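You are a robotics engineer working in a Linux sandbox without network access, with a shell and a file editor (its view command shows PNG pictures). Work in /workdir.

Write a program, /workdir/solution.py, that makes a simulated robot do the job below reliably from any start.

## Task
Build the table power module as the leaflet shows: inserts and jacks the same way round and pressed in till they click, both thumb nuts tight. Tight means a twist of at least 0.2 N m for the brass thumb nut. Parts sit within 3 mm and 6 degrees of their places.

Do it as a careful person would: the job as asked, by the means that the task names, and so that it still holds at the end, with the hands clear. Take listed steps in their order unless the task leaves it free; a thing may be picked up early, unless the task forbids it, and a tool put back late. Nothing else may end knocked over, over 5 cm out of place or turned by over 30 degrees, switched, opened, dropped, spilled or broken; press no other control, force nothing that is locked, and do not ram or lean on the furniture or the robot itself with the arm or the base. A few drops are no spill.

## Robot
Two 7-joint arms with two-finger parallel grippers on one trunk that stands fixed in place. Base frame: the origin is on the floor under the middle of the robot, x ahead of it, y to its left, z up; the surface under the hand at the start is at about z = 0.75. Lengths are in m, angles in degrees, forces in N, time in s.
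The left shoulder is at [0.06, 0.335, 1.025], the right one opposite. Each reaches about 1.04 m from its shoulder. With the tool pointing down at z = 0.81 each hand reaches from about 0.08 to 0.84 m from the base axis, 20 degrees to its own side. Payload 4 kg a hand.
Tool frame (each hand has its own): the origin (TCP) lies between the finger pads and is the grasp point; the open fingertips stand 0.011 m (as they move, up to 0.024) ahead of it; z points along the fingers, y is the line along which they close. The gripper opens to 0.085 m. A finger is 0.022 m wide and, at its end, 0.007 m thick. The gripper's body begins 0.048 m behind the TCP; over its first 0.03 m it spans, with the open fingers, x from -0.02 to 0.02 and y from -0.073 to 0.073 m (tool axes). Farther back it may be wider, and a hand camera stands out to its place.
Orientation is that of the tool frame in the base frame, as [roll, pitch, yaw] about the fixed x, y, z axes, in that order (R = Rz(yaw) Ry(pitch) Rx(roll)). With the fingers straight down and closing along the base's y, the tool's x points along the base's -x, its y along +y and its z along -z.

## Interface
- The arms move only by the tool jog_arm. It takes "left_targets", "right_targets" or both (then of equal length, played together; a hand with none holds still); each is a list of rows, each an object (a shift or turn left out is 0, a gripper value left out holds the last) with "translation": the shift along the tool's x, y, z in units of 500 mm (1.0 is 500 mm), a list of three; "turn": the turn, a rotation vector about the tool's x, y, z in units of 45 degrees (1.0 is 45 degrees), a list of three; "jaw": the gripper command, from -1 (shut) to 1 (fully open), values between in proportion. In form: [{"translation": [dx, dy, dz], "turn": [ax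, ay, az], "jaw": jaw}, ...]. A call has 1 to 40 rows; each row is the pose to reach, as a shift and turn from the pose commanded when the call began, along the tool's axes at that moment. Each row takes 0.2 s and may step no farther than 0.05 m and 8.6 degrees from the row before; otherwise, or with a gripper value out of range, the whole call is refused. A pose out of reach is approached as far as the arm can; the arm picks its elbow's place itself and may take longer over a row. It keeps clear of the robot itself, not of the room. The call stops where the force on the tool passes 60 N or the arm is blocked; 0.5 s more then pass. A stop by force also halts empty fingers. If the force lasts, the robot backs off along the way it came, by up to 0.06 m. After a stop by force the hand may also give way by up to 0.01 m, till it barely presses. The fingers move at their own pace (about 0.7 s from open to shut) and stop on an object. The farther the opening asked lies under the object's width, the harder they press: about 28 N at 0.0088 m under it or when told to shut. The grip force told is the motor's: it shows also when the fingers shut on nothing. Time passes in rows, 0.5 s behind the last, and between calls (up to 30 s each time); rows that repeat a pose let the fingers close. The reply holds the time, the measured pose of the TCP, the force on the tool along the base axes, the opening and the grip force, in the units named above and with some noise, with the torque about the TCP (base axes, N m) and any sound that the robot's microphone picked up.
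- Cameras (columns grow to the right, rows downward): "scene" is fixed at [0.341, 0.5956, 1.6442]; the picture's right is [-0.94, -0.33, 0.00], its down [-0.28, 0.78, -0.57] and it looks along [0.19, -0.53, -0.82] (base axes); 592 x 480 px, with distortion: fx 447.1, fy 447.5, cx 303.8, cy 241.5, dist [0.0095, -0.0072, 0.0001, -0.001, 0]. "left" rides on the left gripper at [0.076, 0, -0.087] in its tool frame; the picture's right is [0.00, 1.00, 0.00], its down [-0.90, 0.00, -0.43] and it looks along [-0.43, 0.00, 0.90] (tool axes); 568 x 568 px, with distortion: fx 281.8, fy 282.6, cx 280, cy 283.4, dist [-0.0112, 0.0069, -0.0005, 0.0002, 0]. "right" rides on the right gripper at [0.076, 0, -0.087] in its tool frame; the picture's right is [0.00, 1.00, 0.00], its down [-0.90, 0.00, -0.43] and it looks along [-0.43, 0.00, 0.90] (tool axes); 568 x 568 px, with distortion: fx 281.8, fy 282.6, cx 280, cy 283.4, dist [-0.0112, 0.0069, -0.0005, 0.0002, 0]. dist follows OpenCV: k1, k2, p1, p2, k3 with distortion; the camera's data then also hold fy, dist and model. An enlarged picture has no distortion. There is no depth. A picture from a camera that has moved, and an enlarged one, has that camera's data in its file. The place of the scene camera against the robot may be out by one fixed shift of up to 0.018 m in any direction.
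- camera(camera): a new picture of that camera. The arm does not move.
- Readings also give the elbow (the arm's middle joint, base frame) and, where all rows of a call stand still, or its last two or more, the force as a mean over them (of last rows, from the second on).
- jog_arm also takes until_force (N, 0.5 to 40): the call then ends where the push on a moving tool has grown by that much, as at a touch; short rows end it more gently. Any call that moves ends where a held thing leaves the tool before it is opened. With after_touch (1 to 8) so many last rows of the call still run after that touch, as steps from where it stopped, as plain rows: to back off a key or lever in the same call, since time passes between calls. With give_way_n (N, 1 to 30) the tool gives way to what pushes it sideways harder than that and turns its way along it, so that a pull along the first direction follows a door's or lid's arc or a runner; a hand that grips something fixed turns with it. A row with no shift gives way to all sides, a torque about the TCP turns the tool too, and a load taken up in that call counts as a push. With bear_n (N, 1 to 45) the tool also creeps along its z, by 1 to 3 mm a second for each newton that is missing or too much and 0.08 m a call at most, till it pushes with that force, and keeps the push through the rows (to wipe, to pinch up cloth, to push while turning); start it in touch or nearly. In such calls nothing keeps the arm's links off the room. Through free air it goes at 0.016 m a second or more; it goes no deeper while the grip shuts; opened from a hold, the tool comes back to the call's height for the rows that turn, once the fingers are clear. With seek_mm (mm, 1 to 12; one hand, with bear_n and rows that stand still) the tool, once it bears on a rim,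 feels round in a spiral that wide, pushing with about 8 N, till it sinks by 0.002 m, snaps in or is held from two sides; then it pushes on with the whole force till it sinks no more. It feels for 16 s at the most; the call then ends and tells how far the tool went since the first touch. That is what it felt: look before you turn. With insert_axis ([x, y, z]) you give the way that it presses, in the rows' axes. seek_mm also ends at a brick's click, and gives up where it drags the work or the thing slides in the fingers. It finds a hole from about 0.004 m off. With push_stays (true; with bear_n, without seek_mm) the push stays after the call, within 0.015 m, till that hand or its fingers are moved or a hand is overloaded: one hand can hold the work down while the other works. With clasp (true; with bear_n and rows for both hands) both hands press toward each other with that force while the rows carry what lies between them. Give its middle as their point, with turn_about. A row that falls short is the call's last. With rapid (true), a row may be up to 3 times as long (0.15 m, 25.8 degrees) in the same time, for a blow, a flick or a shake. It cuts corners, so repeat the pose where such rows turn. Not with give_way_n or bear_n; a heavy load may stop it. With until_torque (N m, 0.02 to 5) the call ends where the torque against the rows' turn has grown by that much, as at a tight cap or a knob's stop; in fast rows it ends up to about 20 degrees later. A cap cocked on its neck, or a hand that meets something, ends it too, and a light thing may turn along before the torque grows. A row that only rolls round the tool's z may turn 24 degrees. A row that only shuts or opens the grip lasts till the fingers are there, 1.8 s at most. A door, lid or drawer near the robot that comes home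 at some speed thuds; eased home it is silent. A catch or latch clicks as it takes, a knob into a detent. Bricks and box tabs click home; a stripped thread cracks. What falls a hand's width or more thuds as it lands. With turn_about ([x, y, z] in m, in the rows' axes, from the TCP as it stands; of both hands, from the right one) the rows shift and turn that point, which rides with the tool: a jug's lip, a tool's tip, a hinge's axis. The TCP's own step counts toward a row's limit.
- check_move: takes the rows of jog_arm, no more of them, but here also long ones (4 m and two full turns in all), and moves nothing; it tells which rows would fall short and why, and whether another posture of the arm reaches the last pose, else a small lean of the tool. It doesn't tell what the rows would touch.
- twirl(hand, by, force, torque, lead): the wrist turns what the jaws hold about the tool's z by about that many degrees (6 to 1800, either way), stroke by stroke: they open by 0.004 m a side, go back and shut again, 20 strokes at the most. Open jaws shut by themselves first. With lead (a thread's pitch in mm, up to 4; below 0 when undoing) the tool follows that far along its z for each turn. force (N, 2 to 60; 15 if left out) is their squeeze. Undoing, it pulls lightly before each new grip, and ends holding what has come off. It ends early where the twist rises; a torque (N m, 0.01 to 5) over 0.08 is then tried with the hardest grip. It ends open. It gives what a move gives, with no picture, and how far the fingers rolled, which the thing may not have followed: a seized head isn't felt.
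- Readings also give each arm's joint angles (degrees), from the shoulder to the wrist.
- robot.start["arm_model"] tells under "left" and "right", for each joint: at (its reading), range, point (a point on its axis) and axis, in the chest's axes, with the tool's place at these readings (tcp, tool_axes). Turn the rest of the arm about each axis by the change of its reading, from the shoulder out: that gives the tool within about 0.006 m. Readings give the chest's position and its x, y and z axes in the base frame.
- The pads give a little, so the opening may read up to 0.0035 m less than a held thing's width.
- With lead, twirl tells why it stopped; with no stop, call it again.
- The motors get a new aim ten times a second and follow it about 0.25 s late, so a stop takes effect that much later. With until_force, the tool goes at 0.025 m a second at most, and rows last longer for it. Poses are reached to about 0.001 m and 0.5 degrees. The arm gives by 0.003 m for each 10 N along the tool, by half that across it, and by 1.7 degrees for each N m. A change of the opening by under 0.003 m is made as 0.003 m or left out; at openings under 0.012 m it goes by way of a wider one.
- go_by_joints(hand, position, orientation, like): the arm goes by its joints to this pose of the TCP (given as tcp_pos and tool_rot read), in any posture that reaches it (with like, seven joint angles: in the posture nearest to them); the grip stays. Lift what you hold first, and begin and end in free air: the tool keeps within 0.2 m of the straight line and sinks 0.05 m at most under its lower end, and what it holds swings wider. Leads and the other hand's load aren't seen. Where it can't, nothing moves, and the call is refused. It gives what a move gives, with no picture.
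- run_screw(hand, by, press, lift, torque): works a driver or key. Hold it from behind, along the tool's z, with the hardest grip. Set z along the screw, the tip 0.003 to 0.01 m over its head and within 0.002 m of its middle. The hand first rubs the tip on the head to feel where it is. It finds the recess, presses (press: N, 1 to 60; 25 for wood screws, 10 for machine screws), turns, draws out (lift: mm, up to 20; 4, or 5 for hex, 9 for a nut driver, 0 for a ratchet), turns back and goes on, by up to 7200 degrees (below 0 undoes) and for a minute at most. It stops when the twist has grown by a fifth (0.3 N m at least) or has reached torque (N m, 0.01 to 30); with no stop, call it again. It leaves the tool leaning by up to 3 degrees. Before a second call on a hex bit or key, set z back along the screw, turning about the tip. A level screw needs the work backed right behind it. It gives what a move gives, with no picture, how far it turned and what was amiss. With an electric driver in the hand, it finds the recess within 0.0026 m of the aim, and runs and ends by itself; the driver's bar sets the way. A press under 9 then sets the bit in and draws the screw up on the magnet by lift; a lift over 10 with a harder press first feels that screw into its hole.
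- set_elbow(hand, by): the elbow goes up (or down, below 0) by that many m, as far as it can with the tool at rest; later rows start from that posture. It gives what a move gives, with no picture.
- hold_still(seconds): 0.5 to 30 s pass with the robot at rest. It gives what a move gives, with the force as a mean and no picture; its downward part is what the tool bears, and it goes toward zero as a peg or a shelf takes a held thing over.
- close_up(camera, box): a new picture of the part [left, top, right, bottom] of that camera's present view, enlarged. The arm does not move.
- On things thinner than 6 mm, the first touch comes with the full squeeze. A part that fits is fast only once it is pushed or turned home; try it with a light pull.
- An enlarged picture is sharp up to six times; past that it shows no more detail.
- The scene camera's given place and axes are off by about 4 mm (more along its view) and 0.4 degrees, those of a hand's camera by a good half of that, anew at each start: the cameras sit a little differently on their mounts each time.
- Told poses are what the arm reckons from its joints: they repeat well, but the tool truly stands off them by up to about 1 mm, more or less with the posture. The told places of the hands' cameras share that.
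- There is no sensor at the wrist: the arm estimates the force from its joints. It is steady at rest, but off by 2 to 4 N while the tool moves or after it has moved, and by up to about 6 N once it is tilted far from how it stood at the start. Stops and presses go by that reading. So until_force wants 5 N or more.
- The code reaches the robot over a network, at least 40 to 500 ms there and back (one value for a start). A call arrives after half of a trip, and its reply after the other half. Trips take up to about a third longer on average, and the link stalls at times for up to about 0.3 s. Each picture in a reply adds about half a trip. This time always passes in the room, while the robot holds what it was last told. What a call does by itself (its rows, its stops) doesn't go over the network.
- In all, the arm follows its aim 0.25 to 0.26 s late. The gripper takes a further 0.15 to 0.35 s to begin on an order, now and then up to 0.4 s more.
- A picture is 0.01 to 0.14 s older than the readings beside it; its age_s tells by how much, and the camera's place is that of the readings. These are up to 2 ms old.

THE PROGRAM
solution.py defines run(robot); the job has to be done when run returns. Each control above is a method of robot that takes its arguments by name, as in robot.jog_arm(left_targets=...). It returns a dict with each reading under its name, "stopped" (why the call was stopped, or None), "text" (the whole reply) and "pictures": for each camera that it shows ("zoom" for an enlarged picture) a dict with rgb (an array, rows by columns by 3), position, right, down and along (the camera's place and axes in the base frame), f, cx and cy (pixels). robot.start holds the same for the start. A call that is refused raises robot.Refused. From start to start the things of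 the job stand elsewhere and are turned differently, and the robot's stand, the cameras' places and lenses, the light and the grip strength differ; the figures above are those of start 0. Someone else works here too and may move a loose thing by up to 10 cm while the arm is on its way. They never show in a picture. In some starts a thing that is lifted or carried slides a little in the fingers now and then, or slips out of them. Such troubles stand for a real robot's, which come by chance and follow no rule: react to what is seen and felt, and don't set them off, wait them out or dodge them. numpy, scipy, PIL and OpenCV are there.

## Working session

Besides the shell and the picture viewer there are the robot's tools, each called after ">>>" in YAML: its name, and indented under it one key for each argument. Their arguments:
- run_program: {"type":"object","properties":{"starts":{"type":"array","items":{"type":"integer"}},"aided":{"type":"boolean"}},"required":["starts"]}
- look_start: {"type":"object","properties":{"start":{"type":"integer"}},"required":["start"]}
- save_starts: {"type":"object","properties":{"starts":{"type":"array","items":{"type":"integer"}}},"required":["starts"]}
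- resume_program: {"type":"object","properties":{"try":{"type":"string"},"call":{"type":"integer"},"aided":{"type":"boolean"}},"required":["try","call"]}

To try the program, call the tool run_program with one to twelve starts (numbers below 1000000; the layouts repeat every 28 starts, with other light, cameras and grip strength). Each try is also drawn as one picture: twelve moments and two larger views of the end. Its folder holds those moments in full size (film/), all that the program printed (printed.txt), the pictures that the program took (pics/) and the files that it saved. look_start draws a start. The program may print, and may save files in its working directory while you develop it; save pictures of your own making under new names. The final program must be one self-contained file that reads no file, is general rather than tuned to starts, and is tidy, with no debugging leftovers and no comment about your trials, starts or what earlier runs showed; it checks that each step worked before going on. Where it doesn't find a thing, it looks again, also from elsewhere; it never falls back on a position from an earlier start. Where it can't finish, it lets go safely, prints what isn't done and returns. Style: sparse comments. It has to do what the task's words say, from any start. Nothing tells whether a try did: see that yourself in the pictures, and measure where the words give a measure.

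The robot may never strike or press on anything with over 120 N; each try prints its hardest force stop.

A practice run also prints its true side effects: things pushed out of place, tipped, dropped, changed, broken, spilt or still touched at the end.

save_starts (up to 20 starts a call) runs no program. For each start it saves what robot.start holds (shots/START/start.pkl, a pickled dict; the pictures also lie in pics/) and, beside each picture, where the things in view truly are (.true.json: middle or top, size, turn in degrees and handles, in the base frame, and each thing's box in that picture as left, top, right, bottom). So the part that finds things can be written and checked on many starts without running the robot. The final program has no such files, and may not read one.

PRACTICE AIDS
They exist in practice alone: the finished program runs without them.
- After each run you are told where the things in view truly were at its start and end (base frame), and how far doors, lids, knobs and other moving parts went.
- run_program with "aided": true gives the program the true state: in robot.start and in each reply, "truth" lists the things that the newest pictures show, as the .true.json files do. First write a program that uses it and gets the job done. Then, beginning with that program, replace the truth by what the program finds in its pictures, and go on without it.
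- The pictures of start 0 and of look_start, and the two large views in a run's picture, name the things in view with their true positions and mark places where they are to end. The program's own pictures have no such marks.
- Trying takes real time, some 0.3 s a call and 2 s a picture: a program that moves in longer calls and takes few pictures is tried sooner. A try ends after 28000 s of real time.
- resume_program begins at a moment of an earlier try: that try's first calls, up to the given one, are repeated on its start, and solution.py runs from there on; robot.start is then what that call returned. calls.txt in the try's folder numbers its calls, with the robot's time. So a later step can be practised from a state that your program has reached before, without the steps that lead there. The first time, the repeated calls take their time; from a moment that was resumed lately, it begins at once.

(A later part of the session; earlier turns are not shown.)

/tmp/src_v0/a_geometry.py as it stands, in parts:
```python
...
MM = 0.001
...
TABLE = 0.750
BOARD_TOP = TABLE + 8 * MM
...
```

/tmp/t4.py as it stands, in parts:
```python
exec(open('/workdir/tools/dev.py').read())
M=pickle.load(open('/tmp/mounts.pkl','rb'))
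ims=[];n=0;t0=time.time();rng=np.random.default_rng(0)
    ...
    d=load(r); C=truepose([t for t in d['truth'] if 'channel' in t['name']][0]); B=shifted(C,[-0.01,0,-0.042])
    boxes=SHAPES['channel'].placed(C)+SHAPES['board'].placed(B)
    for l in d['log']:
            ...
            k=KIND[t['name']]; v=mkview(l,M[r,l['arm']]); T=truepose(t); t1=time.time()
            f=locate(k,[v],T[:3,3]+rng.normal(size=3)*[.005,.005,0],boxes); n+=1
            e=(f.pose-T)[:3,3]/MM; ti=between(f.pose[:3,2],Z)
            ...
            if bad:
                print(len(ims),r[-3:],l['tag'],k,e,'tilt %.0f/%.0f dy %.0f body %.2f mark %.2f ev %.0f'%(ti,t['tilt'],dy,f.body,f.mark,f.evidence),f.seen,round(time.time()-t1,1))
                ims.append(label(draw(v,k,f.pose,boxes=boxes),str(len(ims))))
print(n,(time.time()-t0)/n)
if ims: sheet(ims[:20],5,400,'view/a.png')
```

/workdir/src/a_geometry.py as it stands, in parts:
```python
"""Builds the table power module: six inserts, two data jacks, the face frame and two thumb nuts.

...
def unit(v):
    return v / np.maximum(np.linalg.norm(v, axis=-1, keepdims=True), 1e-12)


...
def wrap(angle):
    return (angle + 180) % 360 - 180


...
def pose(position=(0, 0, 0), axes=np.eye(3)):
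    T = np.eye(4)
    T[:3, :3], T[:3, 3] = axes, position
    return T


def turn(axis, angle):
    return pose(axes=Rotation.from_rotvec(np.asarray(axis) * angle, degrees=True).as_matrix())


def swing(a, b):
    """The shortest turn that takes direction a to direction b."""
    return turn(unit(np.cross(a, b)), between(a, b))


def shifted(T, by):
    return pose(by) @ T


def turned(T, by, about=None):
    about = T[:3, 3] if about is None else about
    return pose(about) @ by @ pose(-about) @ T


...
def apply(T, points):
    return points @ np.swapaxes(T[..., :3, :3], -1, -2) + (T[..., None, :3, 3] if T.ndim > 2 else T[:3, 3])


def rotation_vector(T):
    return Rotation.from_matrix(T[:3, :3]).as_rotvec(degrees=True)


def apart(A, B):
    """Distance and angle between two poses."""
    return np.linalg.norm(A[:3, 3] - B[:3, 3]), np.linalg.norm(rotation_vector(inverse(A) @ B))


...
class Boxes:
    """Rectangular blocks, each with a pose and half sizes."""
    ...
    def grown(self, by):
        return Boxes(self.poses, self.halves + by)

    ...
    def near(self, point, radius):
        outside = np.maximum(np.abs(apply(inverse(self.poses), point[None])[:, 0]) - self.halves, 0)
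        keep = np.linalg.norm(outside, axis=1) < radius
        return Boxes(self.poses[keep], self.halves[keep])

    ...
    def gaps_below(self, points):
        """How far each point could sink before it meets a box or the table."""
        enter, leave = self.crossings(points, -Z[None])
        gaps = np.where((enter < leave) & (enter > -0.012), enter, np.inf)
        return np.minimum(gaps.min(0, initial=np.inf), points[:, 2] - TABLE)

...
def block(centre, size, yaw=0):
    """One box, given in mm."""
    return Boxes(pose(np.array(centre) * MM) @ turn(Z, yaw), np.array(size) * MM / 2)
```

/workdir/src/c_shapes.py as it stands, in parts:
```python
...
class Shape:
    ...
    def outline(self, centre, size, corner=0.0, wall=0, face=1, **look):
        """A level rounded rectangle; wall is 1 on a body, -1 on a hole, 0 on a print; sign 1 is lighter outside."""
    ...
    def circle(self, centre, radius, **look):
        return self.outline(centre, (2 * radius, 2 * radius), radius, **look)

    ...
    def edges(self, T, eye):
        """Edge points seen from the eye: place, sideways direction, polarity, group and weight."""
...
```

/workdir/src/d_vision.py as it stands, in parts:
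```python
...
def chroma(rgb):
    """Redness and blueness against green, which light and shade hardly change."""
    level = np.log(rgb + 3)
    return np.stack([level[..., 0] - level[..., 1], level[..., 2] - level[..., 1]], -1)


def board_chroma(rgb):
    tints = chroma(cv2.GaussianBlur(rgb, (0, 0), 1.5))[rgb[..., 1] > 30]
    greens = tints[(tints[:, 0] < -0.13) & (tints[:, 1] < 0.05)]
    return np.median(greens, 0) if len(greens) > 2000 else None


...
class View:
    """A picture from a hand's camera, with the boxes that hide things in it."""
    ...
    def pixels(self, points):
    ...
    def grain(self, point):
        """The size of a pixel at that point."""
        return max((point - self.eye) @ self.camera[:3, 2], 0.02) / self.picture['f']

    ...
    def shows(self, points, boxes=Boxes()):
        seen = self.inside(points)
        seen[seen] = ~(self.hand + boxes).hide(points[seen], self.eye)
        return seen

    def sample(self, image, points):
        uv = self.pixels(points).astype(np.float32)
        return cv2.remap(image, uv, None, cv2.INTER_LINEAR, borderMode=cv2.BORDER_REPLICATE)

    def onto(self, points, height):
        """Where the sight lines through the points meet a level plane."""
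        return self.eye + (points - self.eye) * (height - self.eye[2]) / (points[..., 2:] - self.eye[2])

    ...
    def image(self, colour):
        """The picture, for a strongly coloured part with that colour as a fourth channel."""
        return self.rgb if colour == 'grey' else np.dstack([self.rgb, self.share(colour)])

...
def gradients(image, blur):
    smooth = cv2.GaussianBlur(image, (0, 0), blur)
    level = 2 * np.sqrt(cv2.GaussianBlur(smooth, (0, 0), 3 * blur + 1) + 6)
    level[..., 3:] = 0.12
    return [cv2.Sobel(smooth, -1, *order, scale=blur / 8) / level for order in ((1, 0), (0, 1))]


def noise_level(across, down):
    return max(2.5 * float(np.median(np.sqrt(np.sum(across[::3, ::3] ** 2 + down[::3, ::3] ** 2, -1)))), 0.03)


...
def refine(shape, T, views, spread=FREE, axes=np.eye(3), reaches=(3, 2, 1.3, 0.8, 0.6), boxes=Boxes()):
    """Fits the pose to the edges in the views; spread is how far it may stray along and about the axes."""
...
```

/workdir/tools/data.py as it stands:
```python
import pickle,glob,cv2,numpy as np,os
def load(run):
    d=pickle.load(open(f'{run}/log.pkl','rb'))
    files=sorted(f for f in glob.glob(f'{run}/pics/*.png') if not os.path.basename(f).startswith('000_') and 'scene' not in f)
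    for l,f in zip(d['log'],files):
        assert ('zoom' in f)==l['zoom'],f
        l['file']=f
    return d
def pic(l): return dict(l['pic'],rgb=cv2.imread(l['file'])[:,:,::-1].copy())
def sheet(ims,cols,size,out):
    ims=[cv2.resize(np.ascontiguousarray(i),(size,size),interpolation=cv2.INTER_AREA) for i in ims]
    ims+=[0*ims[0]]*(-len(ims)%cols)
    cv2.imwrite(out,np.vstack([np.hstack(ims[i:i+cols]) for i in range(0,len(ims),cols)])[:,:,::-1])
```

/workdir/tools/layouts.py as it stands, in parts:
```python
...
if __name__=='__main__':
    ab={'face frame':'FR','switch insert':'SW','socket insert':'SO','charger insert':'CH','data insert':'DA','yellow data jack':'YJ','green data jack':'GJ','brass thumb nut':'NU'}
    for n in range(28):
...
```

```bash
cd /workdir && cat > src/e_search.py <<'E'


# ---------------------------------------------------------------- finding things

QUARTERS = [turn(Z, 90 * i) for i in range(4)]
FACES_UP = [np.eye(4), turn(X, 90), turn(Y, 90), turn(X, -90), turn(Y, -90), turn(X, 180)]


def grid(centre, half, cell):
    steps = cell * np.arange(-half, half)
    return centre + steps[:, None, None] * X + steps[None, :, None] * Y


def flattened(view, image, points, cell):
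    """The image as it falls on a level grid of points."""
    ratio = cell / view.grain(points.mean((0, 1)))
    return view.sample(cv2.GaussianBlur(image, (0, 0), min(0.4 * ratio, 4)) if ratio > 1.2 else image, points)


def edge_field(view, shape, centre, half, cell, boxes):
    """On a level grid, how clearly an edge passes, with twice its direction as the phase."""
    points = grid(centre, 2 * half, cell / 2)
    gx, gy = gradients(flattened(view, view.image(shape.colour), points, cell / 2), 1.2)
    seen = view.shows(points[::2, ::2], boxes)
    noise = noise_level(gx[::2, ::2][seen][None], gy[::2, ::2][seen][None]) if seen.any() else 1.0
    if shape is NUT:
        noise = 0.6  # brass mirrors its surroundings: go by the outline of its colour
    power = np.sum(gx * gx + gy * gy, -1) + (2 * noise) ** 2
    real, imaginary = (cv2.GaussianBlur(v / power, (0, 0), 1.5)[::2, ::2]
                       for v in (np.sum(gy * gy - gx * gx, -1), np.sum(2 * gx * gy, -1)))
    return ((real + 1j * imaginary) * seen).astype(np.complex64)


def search(view, shape, poses, centre, radius, cell, boxes):
    """The poses, each shifted level by up to radius to where its edges match best; the best match first."""
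    half = fft.next_fast_len(int((radius + 1.3 * np.linalg.norm(shape.half)) / cell) + 2)
    field = fft.fft2(edge_field(view, shape, centre, half, cell, boxes))
    steps = np.arange(-int(radius / cell), int(radius / cell) + 1)
    allowed = np.hypot(steps[:, None], steps) * cell <= radius
    matches = []
    for T in poses:
        points, across, _, _, weight = shape.edges(T, view.eye)
        flat = view.onto(points, centre[2])
        along = view.onto(points + 1e-4 * np.cross(across, unit(points - view.eye)), centre[2]) - flat
        cells = np.round((flat - centre)[:, :2] / cell).astype(int) + half
        template = np.zeros(field.shape, np.complex64)
        np.add.at(template, tuple(cells.T % (2 * half)), -weight * np.exp(2j * np.arctan2(along[:, 1], along[:, 0])))
        score = fft.ifft2(field * np.conj(fft.fft2(template))).real[np.ix_(steps, steps)] * allowed
        i, j = np.unravel_index(score.argmax(), score.shape)
        moved = view.onto(view.onto(T[:3, 3], centre[2]) + cell * np.array([steps[i], steps[j], 0]), T[2, 3])
        matches.append((score[i, j] - 0.15 * weight.sum(), pose(moved, T[:3, :3])))
    return [T for _, T in sorted(matches, key=lambda m: -m[0])]


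def attitudes(shape, stage):
    """Ways that a part may lie: first flat on a face, then leaning a little, then anyhow."""
    if shape is NUT:
        rings = ((0, 90, 180), (18, 36, 54, 72), (108, 126, 144, 162))[stage]
        return [turn(Z, yaw) @ turn(Y, tilt) for tilt in rings
                for yaw in np.linspace(0, 360, 1 + int(22 * np.sin(np.radians(tilt))), endpoint=False)]
    if stage == 2:
        return [pose(axes=R) for R in Rotation.random(900, random_state=0).as_matrix()]
    faces, span = (FACES_UP[:3], 180) if shape in JACKS else (FACES_UP[:2], 360)
    leans = [turn(turn(Z, a)[:3, 0], 22 if shape in JACKS else 15) for a in range(0, 360, 60)] if stage else [np.eye(4)]
    return [lean @ turn(Z, yaw) @ face for lean in leans for face in faces for yaw in range(0, span, 10)]


def look_alikes(shape, T):
    """Poses in which the part has about the same outline."""
    if shape in (NUT, FRAME):
        return [T, T @ turn(X, 180)] if shape is NUT else [T]
    return [T @ flip @ quarter for flip in (np.eye(4), turn(X, 180)) for quarter in QUARTERS]


def tilt(T):
    """By how much the nearest face is out of level."""
    return np.degrees(np.arccos(min(np.abs(T[2, :3]).max(), 1)))


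def levelled(shape, T):
    up = T[2, :3]
    if shape is NUT:
        normal = np.sign(up[2]) * Z if abs(up[2]) > 0.7 else unit(up * [1, 1, 0])
    else:
        normal = np.sign(up) * (np.abs(up) == np.abs(up).max())
    return turned(T, swing(T[:3, :3] @ normal, Z))


def best(fits):
    return max(fits, key=lambda f: f.evidence)


def rested(fit, views, boxes):
    """A picture tells distance poorly: move the part along the line of sight until it rests on something."""
    shape, T, eye = fit.shape, fit.pose, views[-1].eye

    def lowered(T):
        for _ in range(3):
            gap = boxes.gaps_below(apply(T, shape.skin)).min()
            T = pose(eye + (T[:3, 3] - eye) * (1 + gap / (eye[2] - T[2, 3])), T[:3, :3])
        return T

    options = [(0.7 * fit.evidence, fit)]
    for start, spread in ((levelled(shape, T), LEVEL), (T, (0.02, 0.02, 1e-6, 30, 30, 30))):
        if apart(start, T)[1] < 15:
            for _ in range(2):
                option = refine(shape, lowered(start), views, spread, reaches=(1.3, 0.8, 0.6), boxes=boxes)
                start = option.pose
            points = apply(start, shape.skin)
            lies_flat = spread is LEVEL and boxes.gaps_below(points[points[:, 2] < points[:, 2].min() + MM]).max() < 2 * MM
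            if apart(start, T)[0] < 0.08 * np.linalg.norm(eye - T[:3, 3]):
                options.append((option.evidence * (1.25 if lies_flat else 1.05 if spread is LEVEL else 1), option))
    return max(options, key=lambda o: o[0])[1]


def polish(shape, T, views, boxes):
    """The best resting pose near T, whichever way round the part is."""
    T = refine(shape, T, views, boxes=boxes).pose
    fits = [refine(shape, V, views, reaches=(1.3, 0.8, 0.6), boxes=boxes) for V in look_alikes(shape, T)]
    fit = best(rested(f, views, boxes) for f in sorted(fits, key=lambda f: -f.evidence)[:2])
    return best(Fit(shape, V, views, boxes) for V in look_alikes(shape, fit.pose))


def locate(shape, view, point, boxes, radius=0.022):
    """Searches the view around the point for a part; the best fit, which may be a poor one."""
    boxes, fits = boxes.near(point, 0.12), []
    floor = 1 - boxes.gaps_below(np.array([[point[0], point[1], 1.0]]))[0]
    centre = view.onto(point, floor + 1.6 * shape.half.min())
    for stage in range(3):
        poses = [pose(view.onto(centre, floor + np.abs(A[2, :3]) @ shape.half), A[:3, :3]) for A in attitudes(shape, stage)]
        matches = search(view, shape, poses, centre, radius, (1.1 if shape in INSERTS else 0.8) * MM, boxes)
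        rough = best(refine(shape, T, [view], reaches=(3, 2, 1.3, 0.8), boxes=boxes) for T in matches[:6])
        fits.append(polish(shape, rough.pose, [view], boxes))
        if best(fits).body > 0.8 and (best(fits).seen[MARK] < 10 or best(fits).mark > 0.7):
            break
    return best(fits)


def cover(view, shape, T, boxes):
    """How much of the part's visible outline is filled with its colour; None where little of it shows."""
    points = apply(shape.boxes.moved(T).poses, FILLING * shape.boxes.halves[:, None]).reshape(-1, 3)
    seen = view.shows(points, boxes)
    return float(view.sample(view.share(shape.colour), points[seen][None]).mean()) if seen.mean() > 0.5 else None


FILLING = np.array(list(itertools.product((-0.75, -0.25, 0.25, 0.75), repeat=3)))


def patches(view, shape, points, cell, boxes):
    """Points of a grid on the table in front of which there is an unexplained patch of the part's colour."""
    size = int(round(1.7 * shape.half.min() / cell)) | 1
    share = flattened(view, view.share(shape.colour), points, cell)
    doubt = cv2.dilate(share, np.ones((3, 3))) > 0.2
    share[doubt] *= view.shows(points[doubt], boxes)
    density, found = cv2.blur(share, (size, size)), []
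    while density.max() > 0.5:
        wide = cv2.GaussianBlur(np.maximum(density - 0.3, 0), (0, 0), size / 3) * (density > 0.5)
        point = points[np.unravel_index(wide.argmax(), wide.shape)]
        found.append(point)
        density[np.linalg.norm(points - point, axis=-1) < 2 * shape.half.max()] = 0
    return found


def find_board(views):
    """The pose of the green board, or None if the views do not show the whole of it."""
    cell = 4 * MM
    points = grid(np.array([0.6, 0, BOARD_TOP]), 190, cell)
    green = np.zeros(points.shape[:2], bool)
    for view in views:
        tint = flattened(view, chroma(cv2.GaussianBlur(view.rgb, (0, 0), 1.5)) - view.board, points, cell)
        green |= view.shows(points) & (np.hypot(tint[..., 0], 0.6 * tint[..., 1]) < 0.13)
    green = cv2.morphologyEx(green.astype(np.uint8), cv2.MORPH_OPEN, np.ones((3, 3)))
    count, labels, stats, _ = cv2.connectedComponentsWithStats(cv2.morphologyEx(green, cv2.MORPH_CLOSE, np.ones((9, 9))))
    if count < 2:
        return None
    area = points[labels == 1 + stats[1:, cv2.CC_STAT_AREA].argmax()]
    (x, y), size, yaw = cv2.minAreaRect(area[:, :2].astype(np.float32))
    if np.abs(np.sort(size) - 2 * BOARD.half[:2]).max() > 0.03:
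        return None
    T = pose((x, y, TABLE + BOARD.half[2])) @ turn(Z, wrap(2 * (yaw + 90 * (size[0] > size[1]))) / 2)
    return refine(BOARD, T, views, LEVEL, reaches=(15, 10, 6, 4)).pose


def find_frame(views, centre, boxes):
    """The best fit of the frame anywhere within reach of the centre."""
    centre = np.array([centre[0], centre[1], BOARD_TOP + 2 * FRAME.half[2]])
    poses = [pose(centre - FRAME.half[2] * Z) @ turn(Z, yaw) for yaw in np.arange(-90, 90, 2.0)]
    starts = [T for view in views for T in search(view, FRAME, poses, centre, 0.33, 4 * MM, boxes)[:3]]
    return best(refine(FRAME, T, views, (0.02, 0.02, 0.004, 2, 4, 30), T[:3, :3], (8, 5, 3, 2, 1.3), boxes) for T in starts)
E
cat > tools/dev.py <<'E'
import sys,os,time; sys.path.insert(0,'/workdir/tools')
from data import *
for f in sorted(glob.glob('/workdir/src/[a-g]_*.py')): exec(compile(open(f).read(),f,'exec'))
np.set_printoptions(suppress=True,precision=2,linewidth=200)
KIND={'face frame':FRAME,'switch insert':SWITCH,'socket insert':SOCKET,'charger insert':CHARGER,'data insert':DATA,'yellow data jack':JACKS[0],'green data jack':JACKS[1],'brass thumb nut':NUT,'power module channel':CHANNEL,'green work board':BOARD}
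_bc={}
def mkview(l,mount=np.eye(4)):
    key=(os.path.dirname(l['file']),l['arm'])
    if key not in _bc: _bc[key]=board_chroma(cv2.imread(sorted(glob.glob(key[0]+'/0*_'+l['arm']+'.png'))[1])[:,:,::-1].astype('f4'))
    return View(pic(l),l['tool'],l['opening'],mount,_bc[key])
def draw(view,shape,T,im=None,boxes=Boxes(),gam=0.7):
    if im is None: im=np.ascontiguousarray((255*(view.rgb/255)**gam).astype('u1'))
    p,a,s,g,w=shape.edges(T,view.eye); ok=view.shows(p,boxes)
    for q,gg in zip(view.pixels(p[ok]),g[ok]): cv2.circle(im,(int(round(q[0]*16)),int(round(q[1]*16))),16,(255,0,255) if gg==0 else (0,255,255),-1,cv2.LINE_AA,4)
    return im
def label(im,s,y=20): cv2.putText(im,s,(4,y),0,0.75,(255,255,0),2); return im
def truepose(t):
    k=KIND[t['name']]; c=np.array(t['centre'])
    if k is CHANNEL: return pose([c[0],c[1]-0.009,0.796])
    T=pose(c)@turn(Z,t['yaw'])
    if k in JACKS: T=T@turn(Y,-90)
    return T@turn(Z,90)
E
sed -i "s/boxes=SHAPES\['channel'\].placed(C)+SHAPES\['board'\].placed(B)/boxes=CHANNEL.boxes.moved(C)+BOARD.boxes.moved(B)/; s/locate(k,\[v\]/locate(k,v/; s/l\['tag'\],k,e/l['tag'],k.name,e/; s/f.body,f.mark,f.evidence),f.seen/f.body,f.mark,f.evidence),cover(v,k,f.pose,boxes),f.seen/" /tmp/t4.py
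cat > /tmp/t7.py <<'E'
exec(open('/workdir/tools/dev.py').read())
M=pickle.load(open('/tmp/mounts.pkl','rb'))
ims=[]
for r in sorted(glob.glob('runs/014_*')):
    d=load(r); C=truepose([t for t in d['truth'] if 'channel' in t['name']][0]); B=shifted(C,[-0.01,0,-0.042])
    V=[mkview(l) for l in d['log'] if l['tag']=='survey']
    t=time.time(); b=find_board(V); c=refine(CHANNEL,b@pose((0.01,0,0.042)),V,LEVEL,reaches=(8,5,3,2))
    print(r,(b-B)[:3,3]/MM,rotation_vector(b),(c.pose-C)[:3,3]/MM,round(c.body,2),round(time.time()-t,1))
    V=[mkview(l,M[r,l['arm']]) for l in d['log'] if l['tag']=='survey']
    boxes=CHANNEL.boxes.moved(C)
    t=time.time(); f=find_frame(V,C[:3,3]-0.05*X,boxes.grown(0.002)); tr=[t for t in d['truth'] if 'frame' in t['name']][0]
    print('  frame',f.pose[:3,3]/MM,rotation_vector(f.pose),'%.2f %.0f'%(f.body,f.evidence),tr['centre'],tr['yaw'],tr['tilt'],round(time.time()-t,1))
    leaf=block((0,0,155),(30,440,330)).moved(C@pose((0.165,0,-0.046))@turn(Y,30))
    known=(boxes+FRAME.boxes.moved(f.pose)).grown(0.004)+leaf
    cell=0.003; P=grid(np.array([B[0,3],B[1,3],TABLE]),177,cell)[81:-81]
    for v in V:
        im=np.ascontiguousarray((255*(v.rgb/255)**.7).astype('u1')); t=time.time()
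        for s,col in ((SWITCH,(255,0,0)),(SOCKET,(255,255,255)),(CHARGER,(0,200,255)),(JACKS[0],(255,255,0)),(JACKS[1],(0,255,0))):
            for p in patches(v,s,P,cell,known): cv2.circle(im,tuple(int(x) for x in v.pixels(p)),14,col,2)
        ims.append(label(im[:420],'%.1f'%(time.time()-t)))
cv2.imwrite('view/a.png',np.vstack([np.hstack(ims[i:i+2]) for i in range(0,12,2)])[:,:,::-1][::1])
im=cv2.imread('view/a.png'); h=len(im)//2; cv2.imwrite('view/a.png',cv2.resize(np.hstack([im[:h],im[h:]]),None,fx=.75,fy=.75,interpolation=cv2.INTER_AREA))
E
python3 /tmp/t7.py
```

```text
runs/014_start112 [ 1.03 -0.21 -0.  ] [ 0.   -0.    0.02] [ 0.06 -1.15 -0.  ] 0.54 0.4
  frame [492.4   50.09 764.07] [0.1  0.5  0.05] 0.92 1282 [0.492, 0.05, 0.764] -90.0 0 1.3
runs/014_start113 [ 2.85  0.86 -0.  ] [-0.    0.    0.37] [ 2.19 -1.28 -0.  ] 0.64 0.4
  frame [555.47 -87.36 763.87] [ 0.45  0.99 -2.77] 0.96 1185 [0.555, -0.088, 0.764] -93.0 0 1.3
runs/014_start115 [-0.23  1.69  0.  ] [-0.   -0.   -0.04] [-0.4   1.27  0.  ] 0.66 0.4
  frame [459.    94.18 763.58] [ 0.3   0.96 15.11] 0.94 1276 [0.459, 0.094, 0.764] 105.0 0 1.8
runs/014_start117 [ 2.64 -2.36  0.  ] [-0.   -0.    0.22] [ 2.23 -3.99  0.  ] 0.5 0.4
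  frame [492.67 182.8  763.57] [  1.73  -5.37 -12.53] 0.93 1154 [0.491, 0.182, 0.764] -102.0 7 1.1
runs/014_start119 [-1.38 -0.48 -0.  ] [ 0.   -0.    0.09] [-1.66  1.54 -0.  ] 0.64 0.4
  frame [492.36 -49.5  764.39] [ 0.25  1.01 -0.01] 0.95 1240 [0.492, -0.05, 0.764] -90.0 0 1.2
runs/014_start126 [-0.27 -1.58  0.  ] [ 0.    0.   -0.49] [-2.5  -2.87 -0.  ] 0.54 0.4
  frame [541.1   -0.62 763.82] [ 0.09  1.18 -0.35] 0.84 1048 [0.542, 0.0, 0.764] -90.0 0 1.1
```

View /workdir/view/a.png

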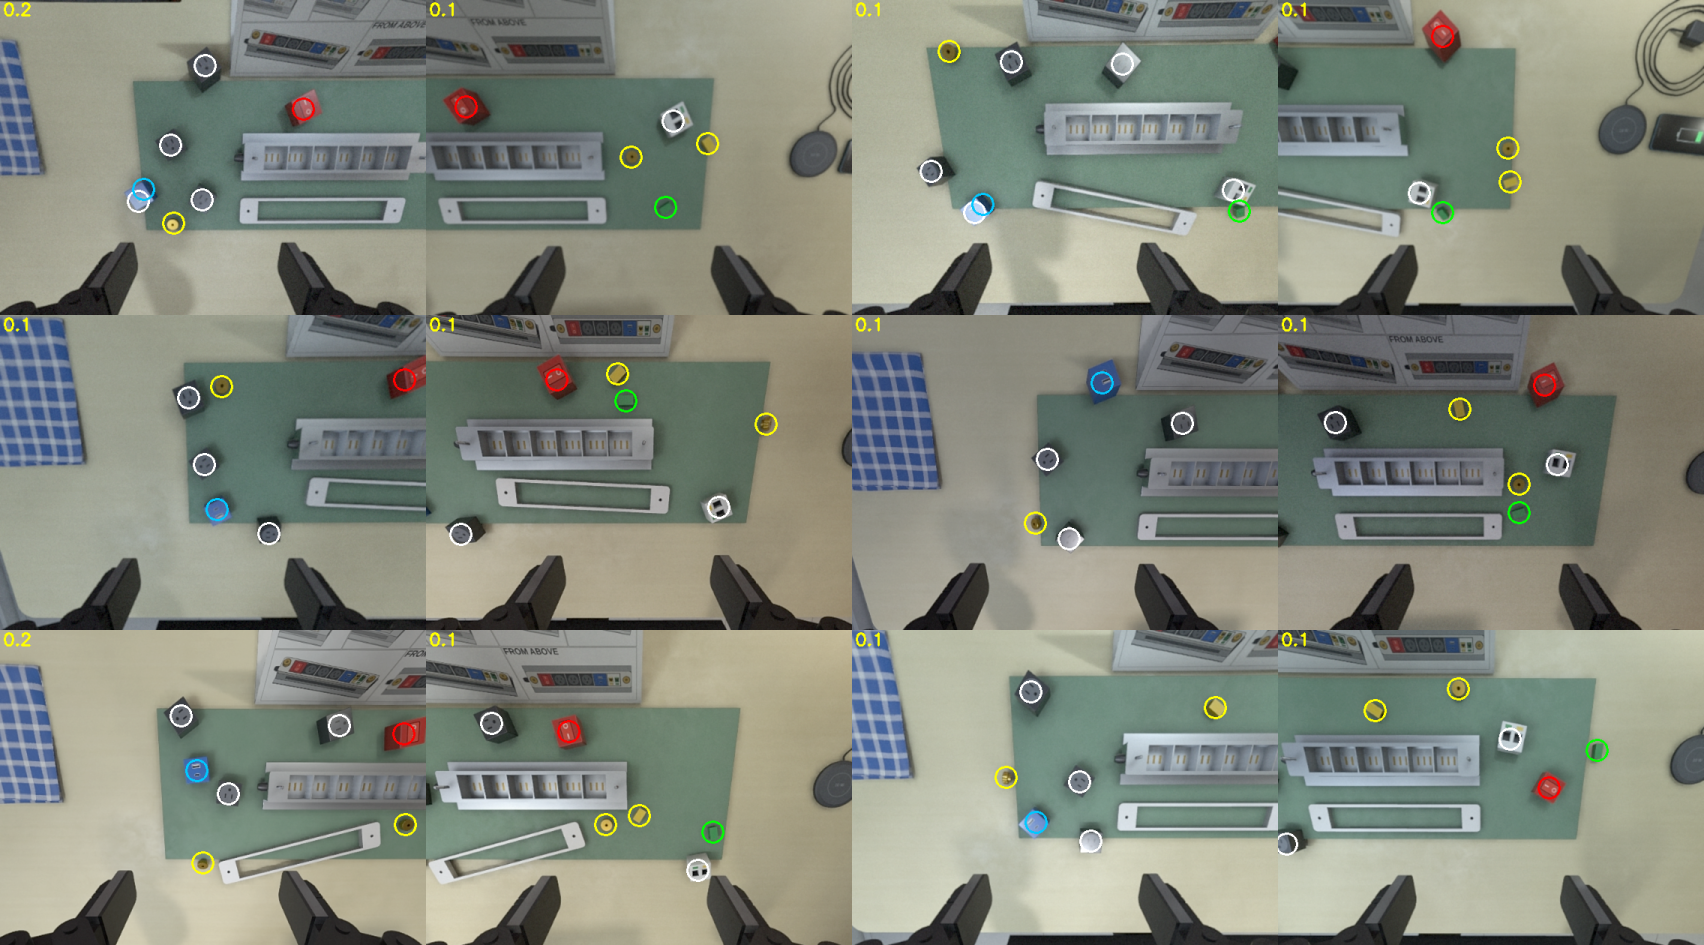

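```bash
cd /workdir && (python3 /tmp/t4.py 'runs/014_*' near,far > /tmp/o4.txt 2>&1 &) ; cat > /tmp/t8.py <<'E'
exec(open('/workdir/tools/dev.py').read())
M=pickle.load(open('/tmp/mounts.pkl','rb'))
rows={}
for r in sorted(glob.glob('runs/014_*')):
    d=load(r); C=truepose([t for t in d['truth'] if 'channel' in t['name']][0]); B=shifted(C,[-0.01,0,-0.042])
    boxes=CHANNEL.boxes.moved(C)+BOARD.boxes.moved(B)
    for l in d['log']:
        t=l['thing']
        if l['tag'] in('near','far') and KIND.get(t['name']) in INSERTS and t['tilt']==0:
            k=KIND[t['name']]; v=mkview(l,M[r,l['arm']]); T=refine(k,truepose(t),[v],LEVEL,boxes=boxes).pose
            ev=[[ (f.mark-0.4)*f.seen[1] for f in (Fit(s,T@q,[v],boxes) for q in QUARTERS)] for s in INSERTS]
            i=INSERTS.index(k); own=ev[i][0]; wrongq=max(ev[i][1:]); other=max(max(e) for j,e in enumerate(ev) if j!=i)
            pts=apply(T,FILLING*k.half); g=v.sample(v.rgb[...,1].copy(),pts[None])[0]
            tint=chroma(cv2.GaussianBlur(v.rgb,(0,0),1.5))-v.board; bm=np.hypot(tint[...,0],.6*tint[...,1])<0.1
            lum=np.median(v.rgb[...,1][bm])
            rows.setdefault(k.name,[]).append([own,wrongq,other]+[100*(cover(v,s,T,boxes) or 0) for s in (SWITCH,CHARGER,SOCKET)]+list(100*np.percentile(g,[15,50,85])/lum))
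for k,a in rows.items():
    a=np.array(a); print(k,len(a)); print(np.percentile(a,[0,10,50,90,100],axis=0).round().astype(int)); print('  margins',np.sort(a[:,0]-a[:,1])[:6].round())
E
python3 /tmp/t8.py; sleep 100; cat /tmp/o4.txt
```

```text
switch insert 8
[[134  78 -36  78   0   0  22  34  48]
 [140  83 -36  89   0   0  24  36  50]
 [146  91 -35  98   0   2  33  42  56]
 [153  95 -34  99   0   8  35  56  68]
 [154  96 -34 100   0  17  37  72  87]]
  margins [55. 55. 56. 56. 56. 57.]
socket insert 30
[[ 14 -14 -45   0   0  79  28  49  78]
 [ 63  23 -44   0   0  86  34  58  81]
 [ 91  41 -41   0   0  89  38  79  91]
 [100  46 -40   0   1 100  76 133 179]
 [102  47 -38   0   3 100  99 177 282]]
  margins [28. 29. 42. 43. 45. 46.]
charger insert 10
[[ 60 -41 -63   0  52   9  32  73  79]
 [ 63 -41 -60   0  63   9  63  76  88]
 [ 70 -38 -56   0  86  13  82 103 128]
 [ 75 -36 -55   0  89  45  90 163 216]
 [ 77 -36 -54   0  91  63  97 185 253]]
  margins [ 96. 101. 103. 106. 106. 107.]
data insert 10
[[ 77  12 -42   0   0  76  13 141 187]
 [ 87  23 -41   0   0  77  16 148 195]
 [103  37 -37   0   0  85  27 167 204]
 [107  44 -29   0   0  90  52 183 215]
 [112  46 -27   0   2  94  73 185 217]]
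  margins [62. 63. 63. 63. 63. 64.]
0 112 far socket insert [ 2.03  6.26 -6.94] tilt 15/0 dy -1 body 0.88 mark 0.94 ev 172 0.9980550408363342 [165.61 172.05] 1.0
1 112 far yellow jack [ 1.   -0.35  0.75] tilt 93/90 dy 0 body 0.91 mark 0.00 ev 48 1.0 [94.85  0.  ] 0.3
2 112 far thumb nut [ 1.23 -0.12  0.5 ] tilt 0/0 dy 0 body 0.59 mark 0.51 ev 32 0.8750464916229248 [158.3   19.19] 0.9
3 112 near socket insert [ 2.03 -0.53  1.  ] tilt 9/13 dy 2 body 0.84 mark 0.95 ev 154 0.9794427156448364 [138.63 169.08] 0.4
4 112 near yellow jack [ 0.54 -1.09  2.07] tilt 86/90 dy 0 body 0.85 mark 0.00 ev 39 1.0 [84.97  0.  ] 0.3
5 113 far thumb nut [0.12 3.13 2.92] tilt 48/49 dy 0 body 0.72 mark 0.00 ev 37 0.9503952264785767 [118.88   0.  ] 0.7
6 113 near thumb nut [0.63 1.59 0.91] tilt 44/49 dy 0 body 0.82 mark 0.57 ev 55 0.9912006258964539 [125.7   12.02] 0.8
7 115 far thumb nut [1.75 0.07 0.86] tilt 30/34 dy 0 body 0.84 mark 0.47 ev 59 1.0 [132.6   13.17] 0.8
8 115 far yellow jack [-1.14  0.94  4.08] tilt 85/90 dy 0 body 0.86 mark 0.00 ev 39 1.0 [85.23  0.  ] 0.7
9 115 far thumb nut [-1.4   1.44  1.47] tilt 7/0 dy 0 body 0.87 mark 0.99 ev 84 0.9743344187736511 [156.01  19.05] 0.6
10 115 near data insert [0.67 0.87 0.92] tilt 19/15 dy 1 body 0.95 mark 0.91 ev 197 0.8580955266952515 [179.68 194.69] 0.3
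11 117 far thumb nut [2.83 1.68 0.5 ] tilt 0/0 dy 0 body 0.76 mark 0.99 ev 61 0.999981164932251 [139.07  16.67] 0.8
12 117 near socket insert [ 1.48  0.72 -0.  ] tilt 0/0 dy -0 body 0.59 mark 0.95 ev 126 0.938395082950592 [196.49 161.15] 1.9
13 117 near green jack [-0.13 -1.87  1.23] tilt 104/108 dy 0 body 0.85 mark 0.00 ev 40 1.0 [89.09  0.  ] 0.5
14 119 far thumb nut [0.18 0.47 0.15] tilt 44/48 dy 0 body 0.85 mark 0.38 ev 59 0.9948133230209351 [133.52  13.18] 0.7
15 119 far thumb nut [0.43 0.57 1.05] tilt 3/0 dy 0 body 0.73 mark 0.44 ev 52 0.8706140518188477 [156.2   19.08] 1.0
132 0.6355206334229672
```

```bash
cd /workdir && sed -i 's/1.25 if lies_flat/1.6 if lies_flat/' src/e_search.py && cat > /tmp/t9.py <<'E'
exec(open('/workdir/tools/dev.py').read())
M=pickle.load(open('/tmp/mounts.pkl','rb'))
out={}
for r in sorted(glob.glob('runs/014_*'))[int(sys.argv[1])::2]:
    d=load(r); C=truepose([t for t in d['truth'] if 'channel' in t['name']][0]); B=shifted(C,[-0.01,0,-0.042])
    boxes=CHANNEL.boxes.moved(C)+BOARD.boxes.moved(B)
    for l in d['log']:
        t=l['thing']
        if l['tag'] in('near','far') and KIND.get(t['name']) in (NUT,JACKS[0]):
            k=KIND[t['name']]; v=mkview(l,M[r,l['arm']]); s=''
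            for sh in (NUT,JACKS[0]):
                f=locate(sh,v,np.array(t['centre']),boxes)
                s+=' | %.2f ev%3.0f cov %.2f'%(f.body,f.evidence,cover(v,sh,f.pose,boxes) or 0)
            print(k.name,l['tag'],s)
E
(python3 /tmp/t9.py 0 > /tmp/o0.txt &  python3 /tmp/t9.py 1 > /tmp/o1.txt; wait); cat /tmp/o0.txt /tmp/o1.txt | sort
```

```text
thumb nut far  | 0.60 ev 34 cov 0.88 | 0.51 ev  8 cov 0.90
thumb nut far  | 0.68 ev 48 cov 0.89 | 0.48 ev  5 cov 0.90
thumb nut far  | 0.69 ev 29 cov 0.94 | 0.56 ev 12 cov 0.30
thumb nut far  | 0.70 ev 36 cov 0.95 | 0.70 ev 20 cov 0.87
thumb nut far  | 0.70 ev 49 cov 0.88 | 0.50 ev  7 cov 0.88
thumb nut far  | 0.73 ev 60 cov 0.96 | 0.50 ev  7 cov 0.98
thumb nut far  | 0.76 ev 67 cov 0.94 | 0.58 ev 12 cov 0.94
thumb nut far  | 0.78 ev 64 cov 1.00 | 0.44 ev  3 cov 0.98
thumb nut far  | 0.84 ev 59 cov 1.00 | 0.59 ev 13 cov 0.99
thumb nut far  | 0.84 ev 76 cov 0.99 | 0.57 ev 11 cov 0.99
thumb nut far  | 0.85 ev 59 cov 0.99 | 0.58 ev 14 cov 0.84
thumb nut far  | 0.85 ev 77 cov 1.00 | 0.61 ev 14 cov 1.00
thumb nut near  | 0.68 ev 53 cov 0.87 | 0.53 ev  9 cov 0.87
thumb nut near  | 0.76 ev 50 cov 1.00 | 0.59 ev 13 cov 0.92
thumb nut near  | 0.77 ev 37 cov 0.95 | 0.70 ev 19 cov 0.94
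thumb nut near  | 0.81 ev 71 cov 0.98 | 0.59 ev 12 cov 1.00
thumb nut near  | 0.81 ev 72 cov 0.98 | 0.55 ev 12 cov 0.83
thumb nut near  | 0.82 ev 55 cov 0.99 | 0.48 ev  7 cov 0.81
thumb nut near  | 0.82 ev 73 cov 0.97 | 0.60 ev 14 cov 0.97
thumb nut near  | 0.82 ev 73 cov 0.98 | 0.56 ev 11 cov 0.97
thumb nut near  | 0.83 ev 74 cov 0.97 | 0.58 ev 13 cov 1.00
thumb nut near  | 0.83 ev 75 cov 0.98 | 0.55 ev 10 cov 0.99
thumb nut near  | 0.88 ev 77 cov 1.00 | 0.63 ev 15 cov 0.98
thumb nut near  | 0.88 ev 81 cov 0.97 | 0.59 ev 13 cov 0.98
yellow jack far  | 0.36 ev -8 cov 0.73 | 0.86 ev 39 cov 1.00
yellow jack far  | 0.48 ev  6 cov 0.50 | 0.97 ev 55 cov 0.96
yellow jack far  | 0.57 ev 20 cov 1.00 | 0.96 ev 50 cov 1.00
yellow jack far  | 0.60 ev 16 cov 1.00 | 0.92 ev 49 cov 1.00
yellow jack far  | 0.61 ev 16 cov 1.00 | 0.94 ev 50 cov 1.00
yellow jack far  | 0.62 ev 17 cov 1.00 | 0.91 ev 48 cov 1.00
yellow jack near  | 0.48 ev 10 cov 1.00 | 0.99 ev 51 cov 1.00
yellow jack near  | 0.50 ev 11 cov 1.00 | 0.97 ev 50 cov 1.00
yellow jack near  | 0.52 ev  9 cov 1.00 | 0.86 ev 39 cov 1.00
yellow jack near  | 0.52 ev 14 cov 0.70 | 0.96 ev 63 cov 0.92
yellow jack near  | 0.57 ev 13 cov 1.00 | 0.94 ev 46 cov 1.00
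yellow jack near  | 0.57 ev 13 cov 1.00 | 0.99 ev 44 cov 1.00
yellow jack near  | 0.58 ev 14 cov 1.00 | 0.96 ev 47 cov 1.00
yellow jack near  | 0.58 ev 14 cov 1.00 | 0.99 ev 45 cov 1.00
yellow jack near  | 0.61 ev 16 cov 1.00 | 0.96 ev 48 cov 1.00
yellow jack near  | 0.61 ev 17 cov 1.00 | 0.84 ev 34 cov 0.97
yellow jack near  | 0.65 ev 17 cov 0.99 | 1.00 ev 60 cov 0.94
yellow jack near  | 0.66 ev 18 cov 1.00 | 1.00 ev 45 cov 1.00
```

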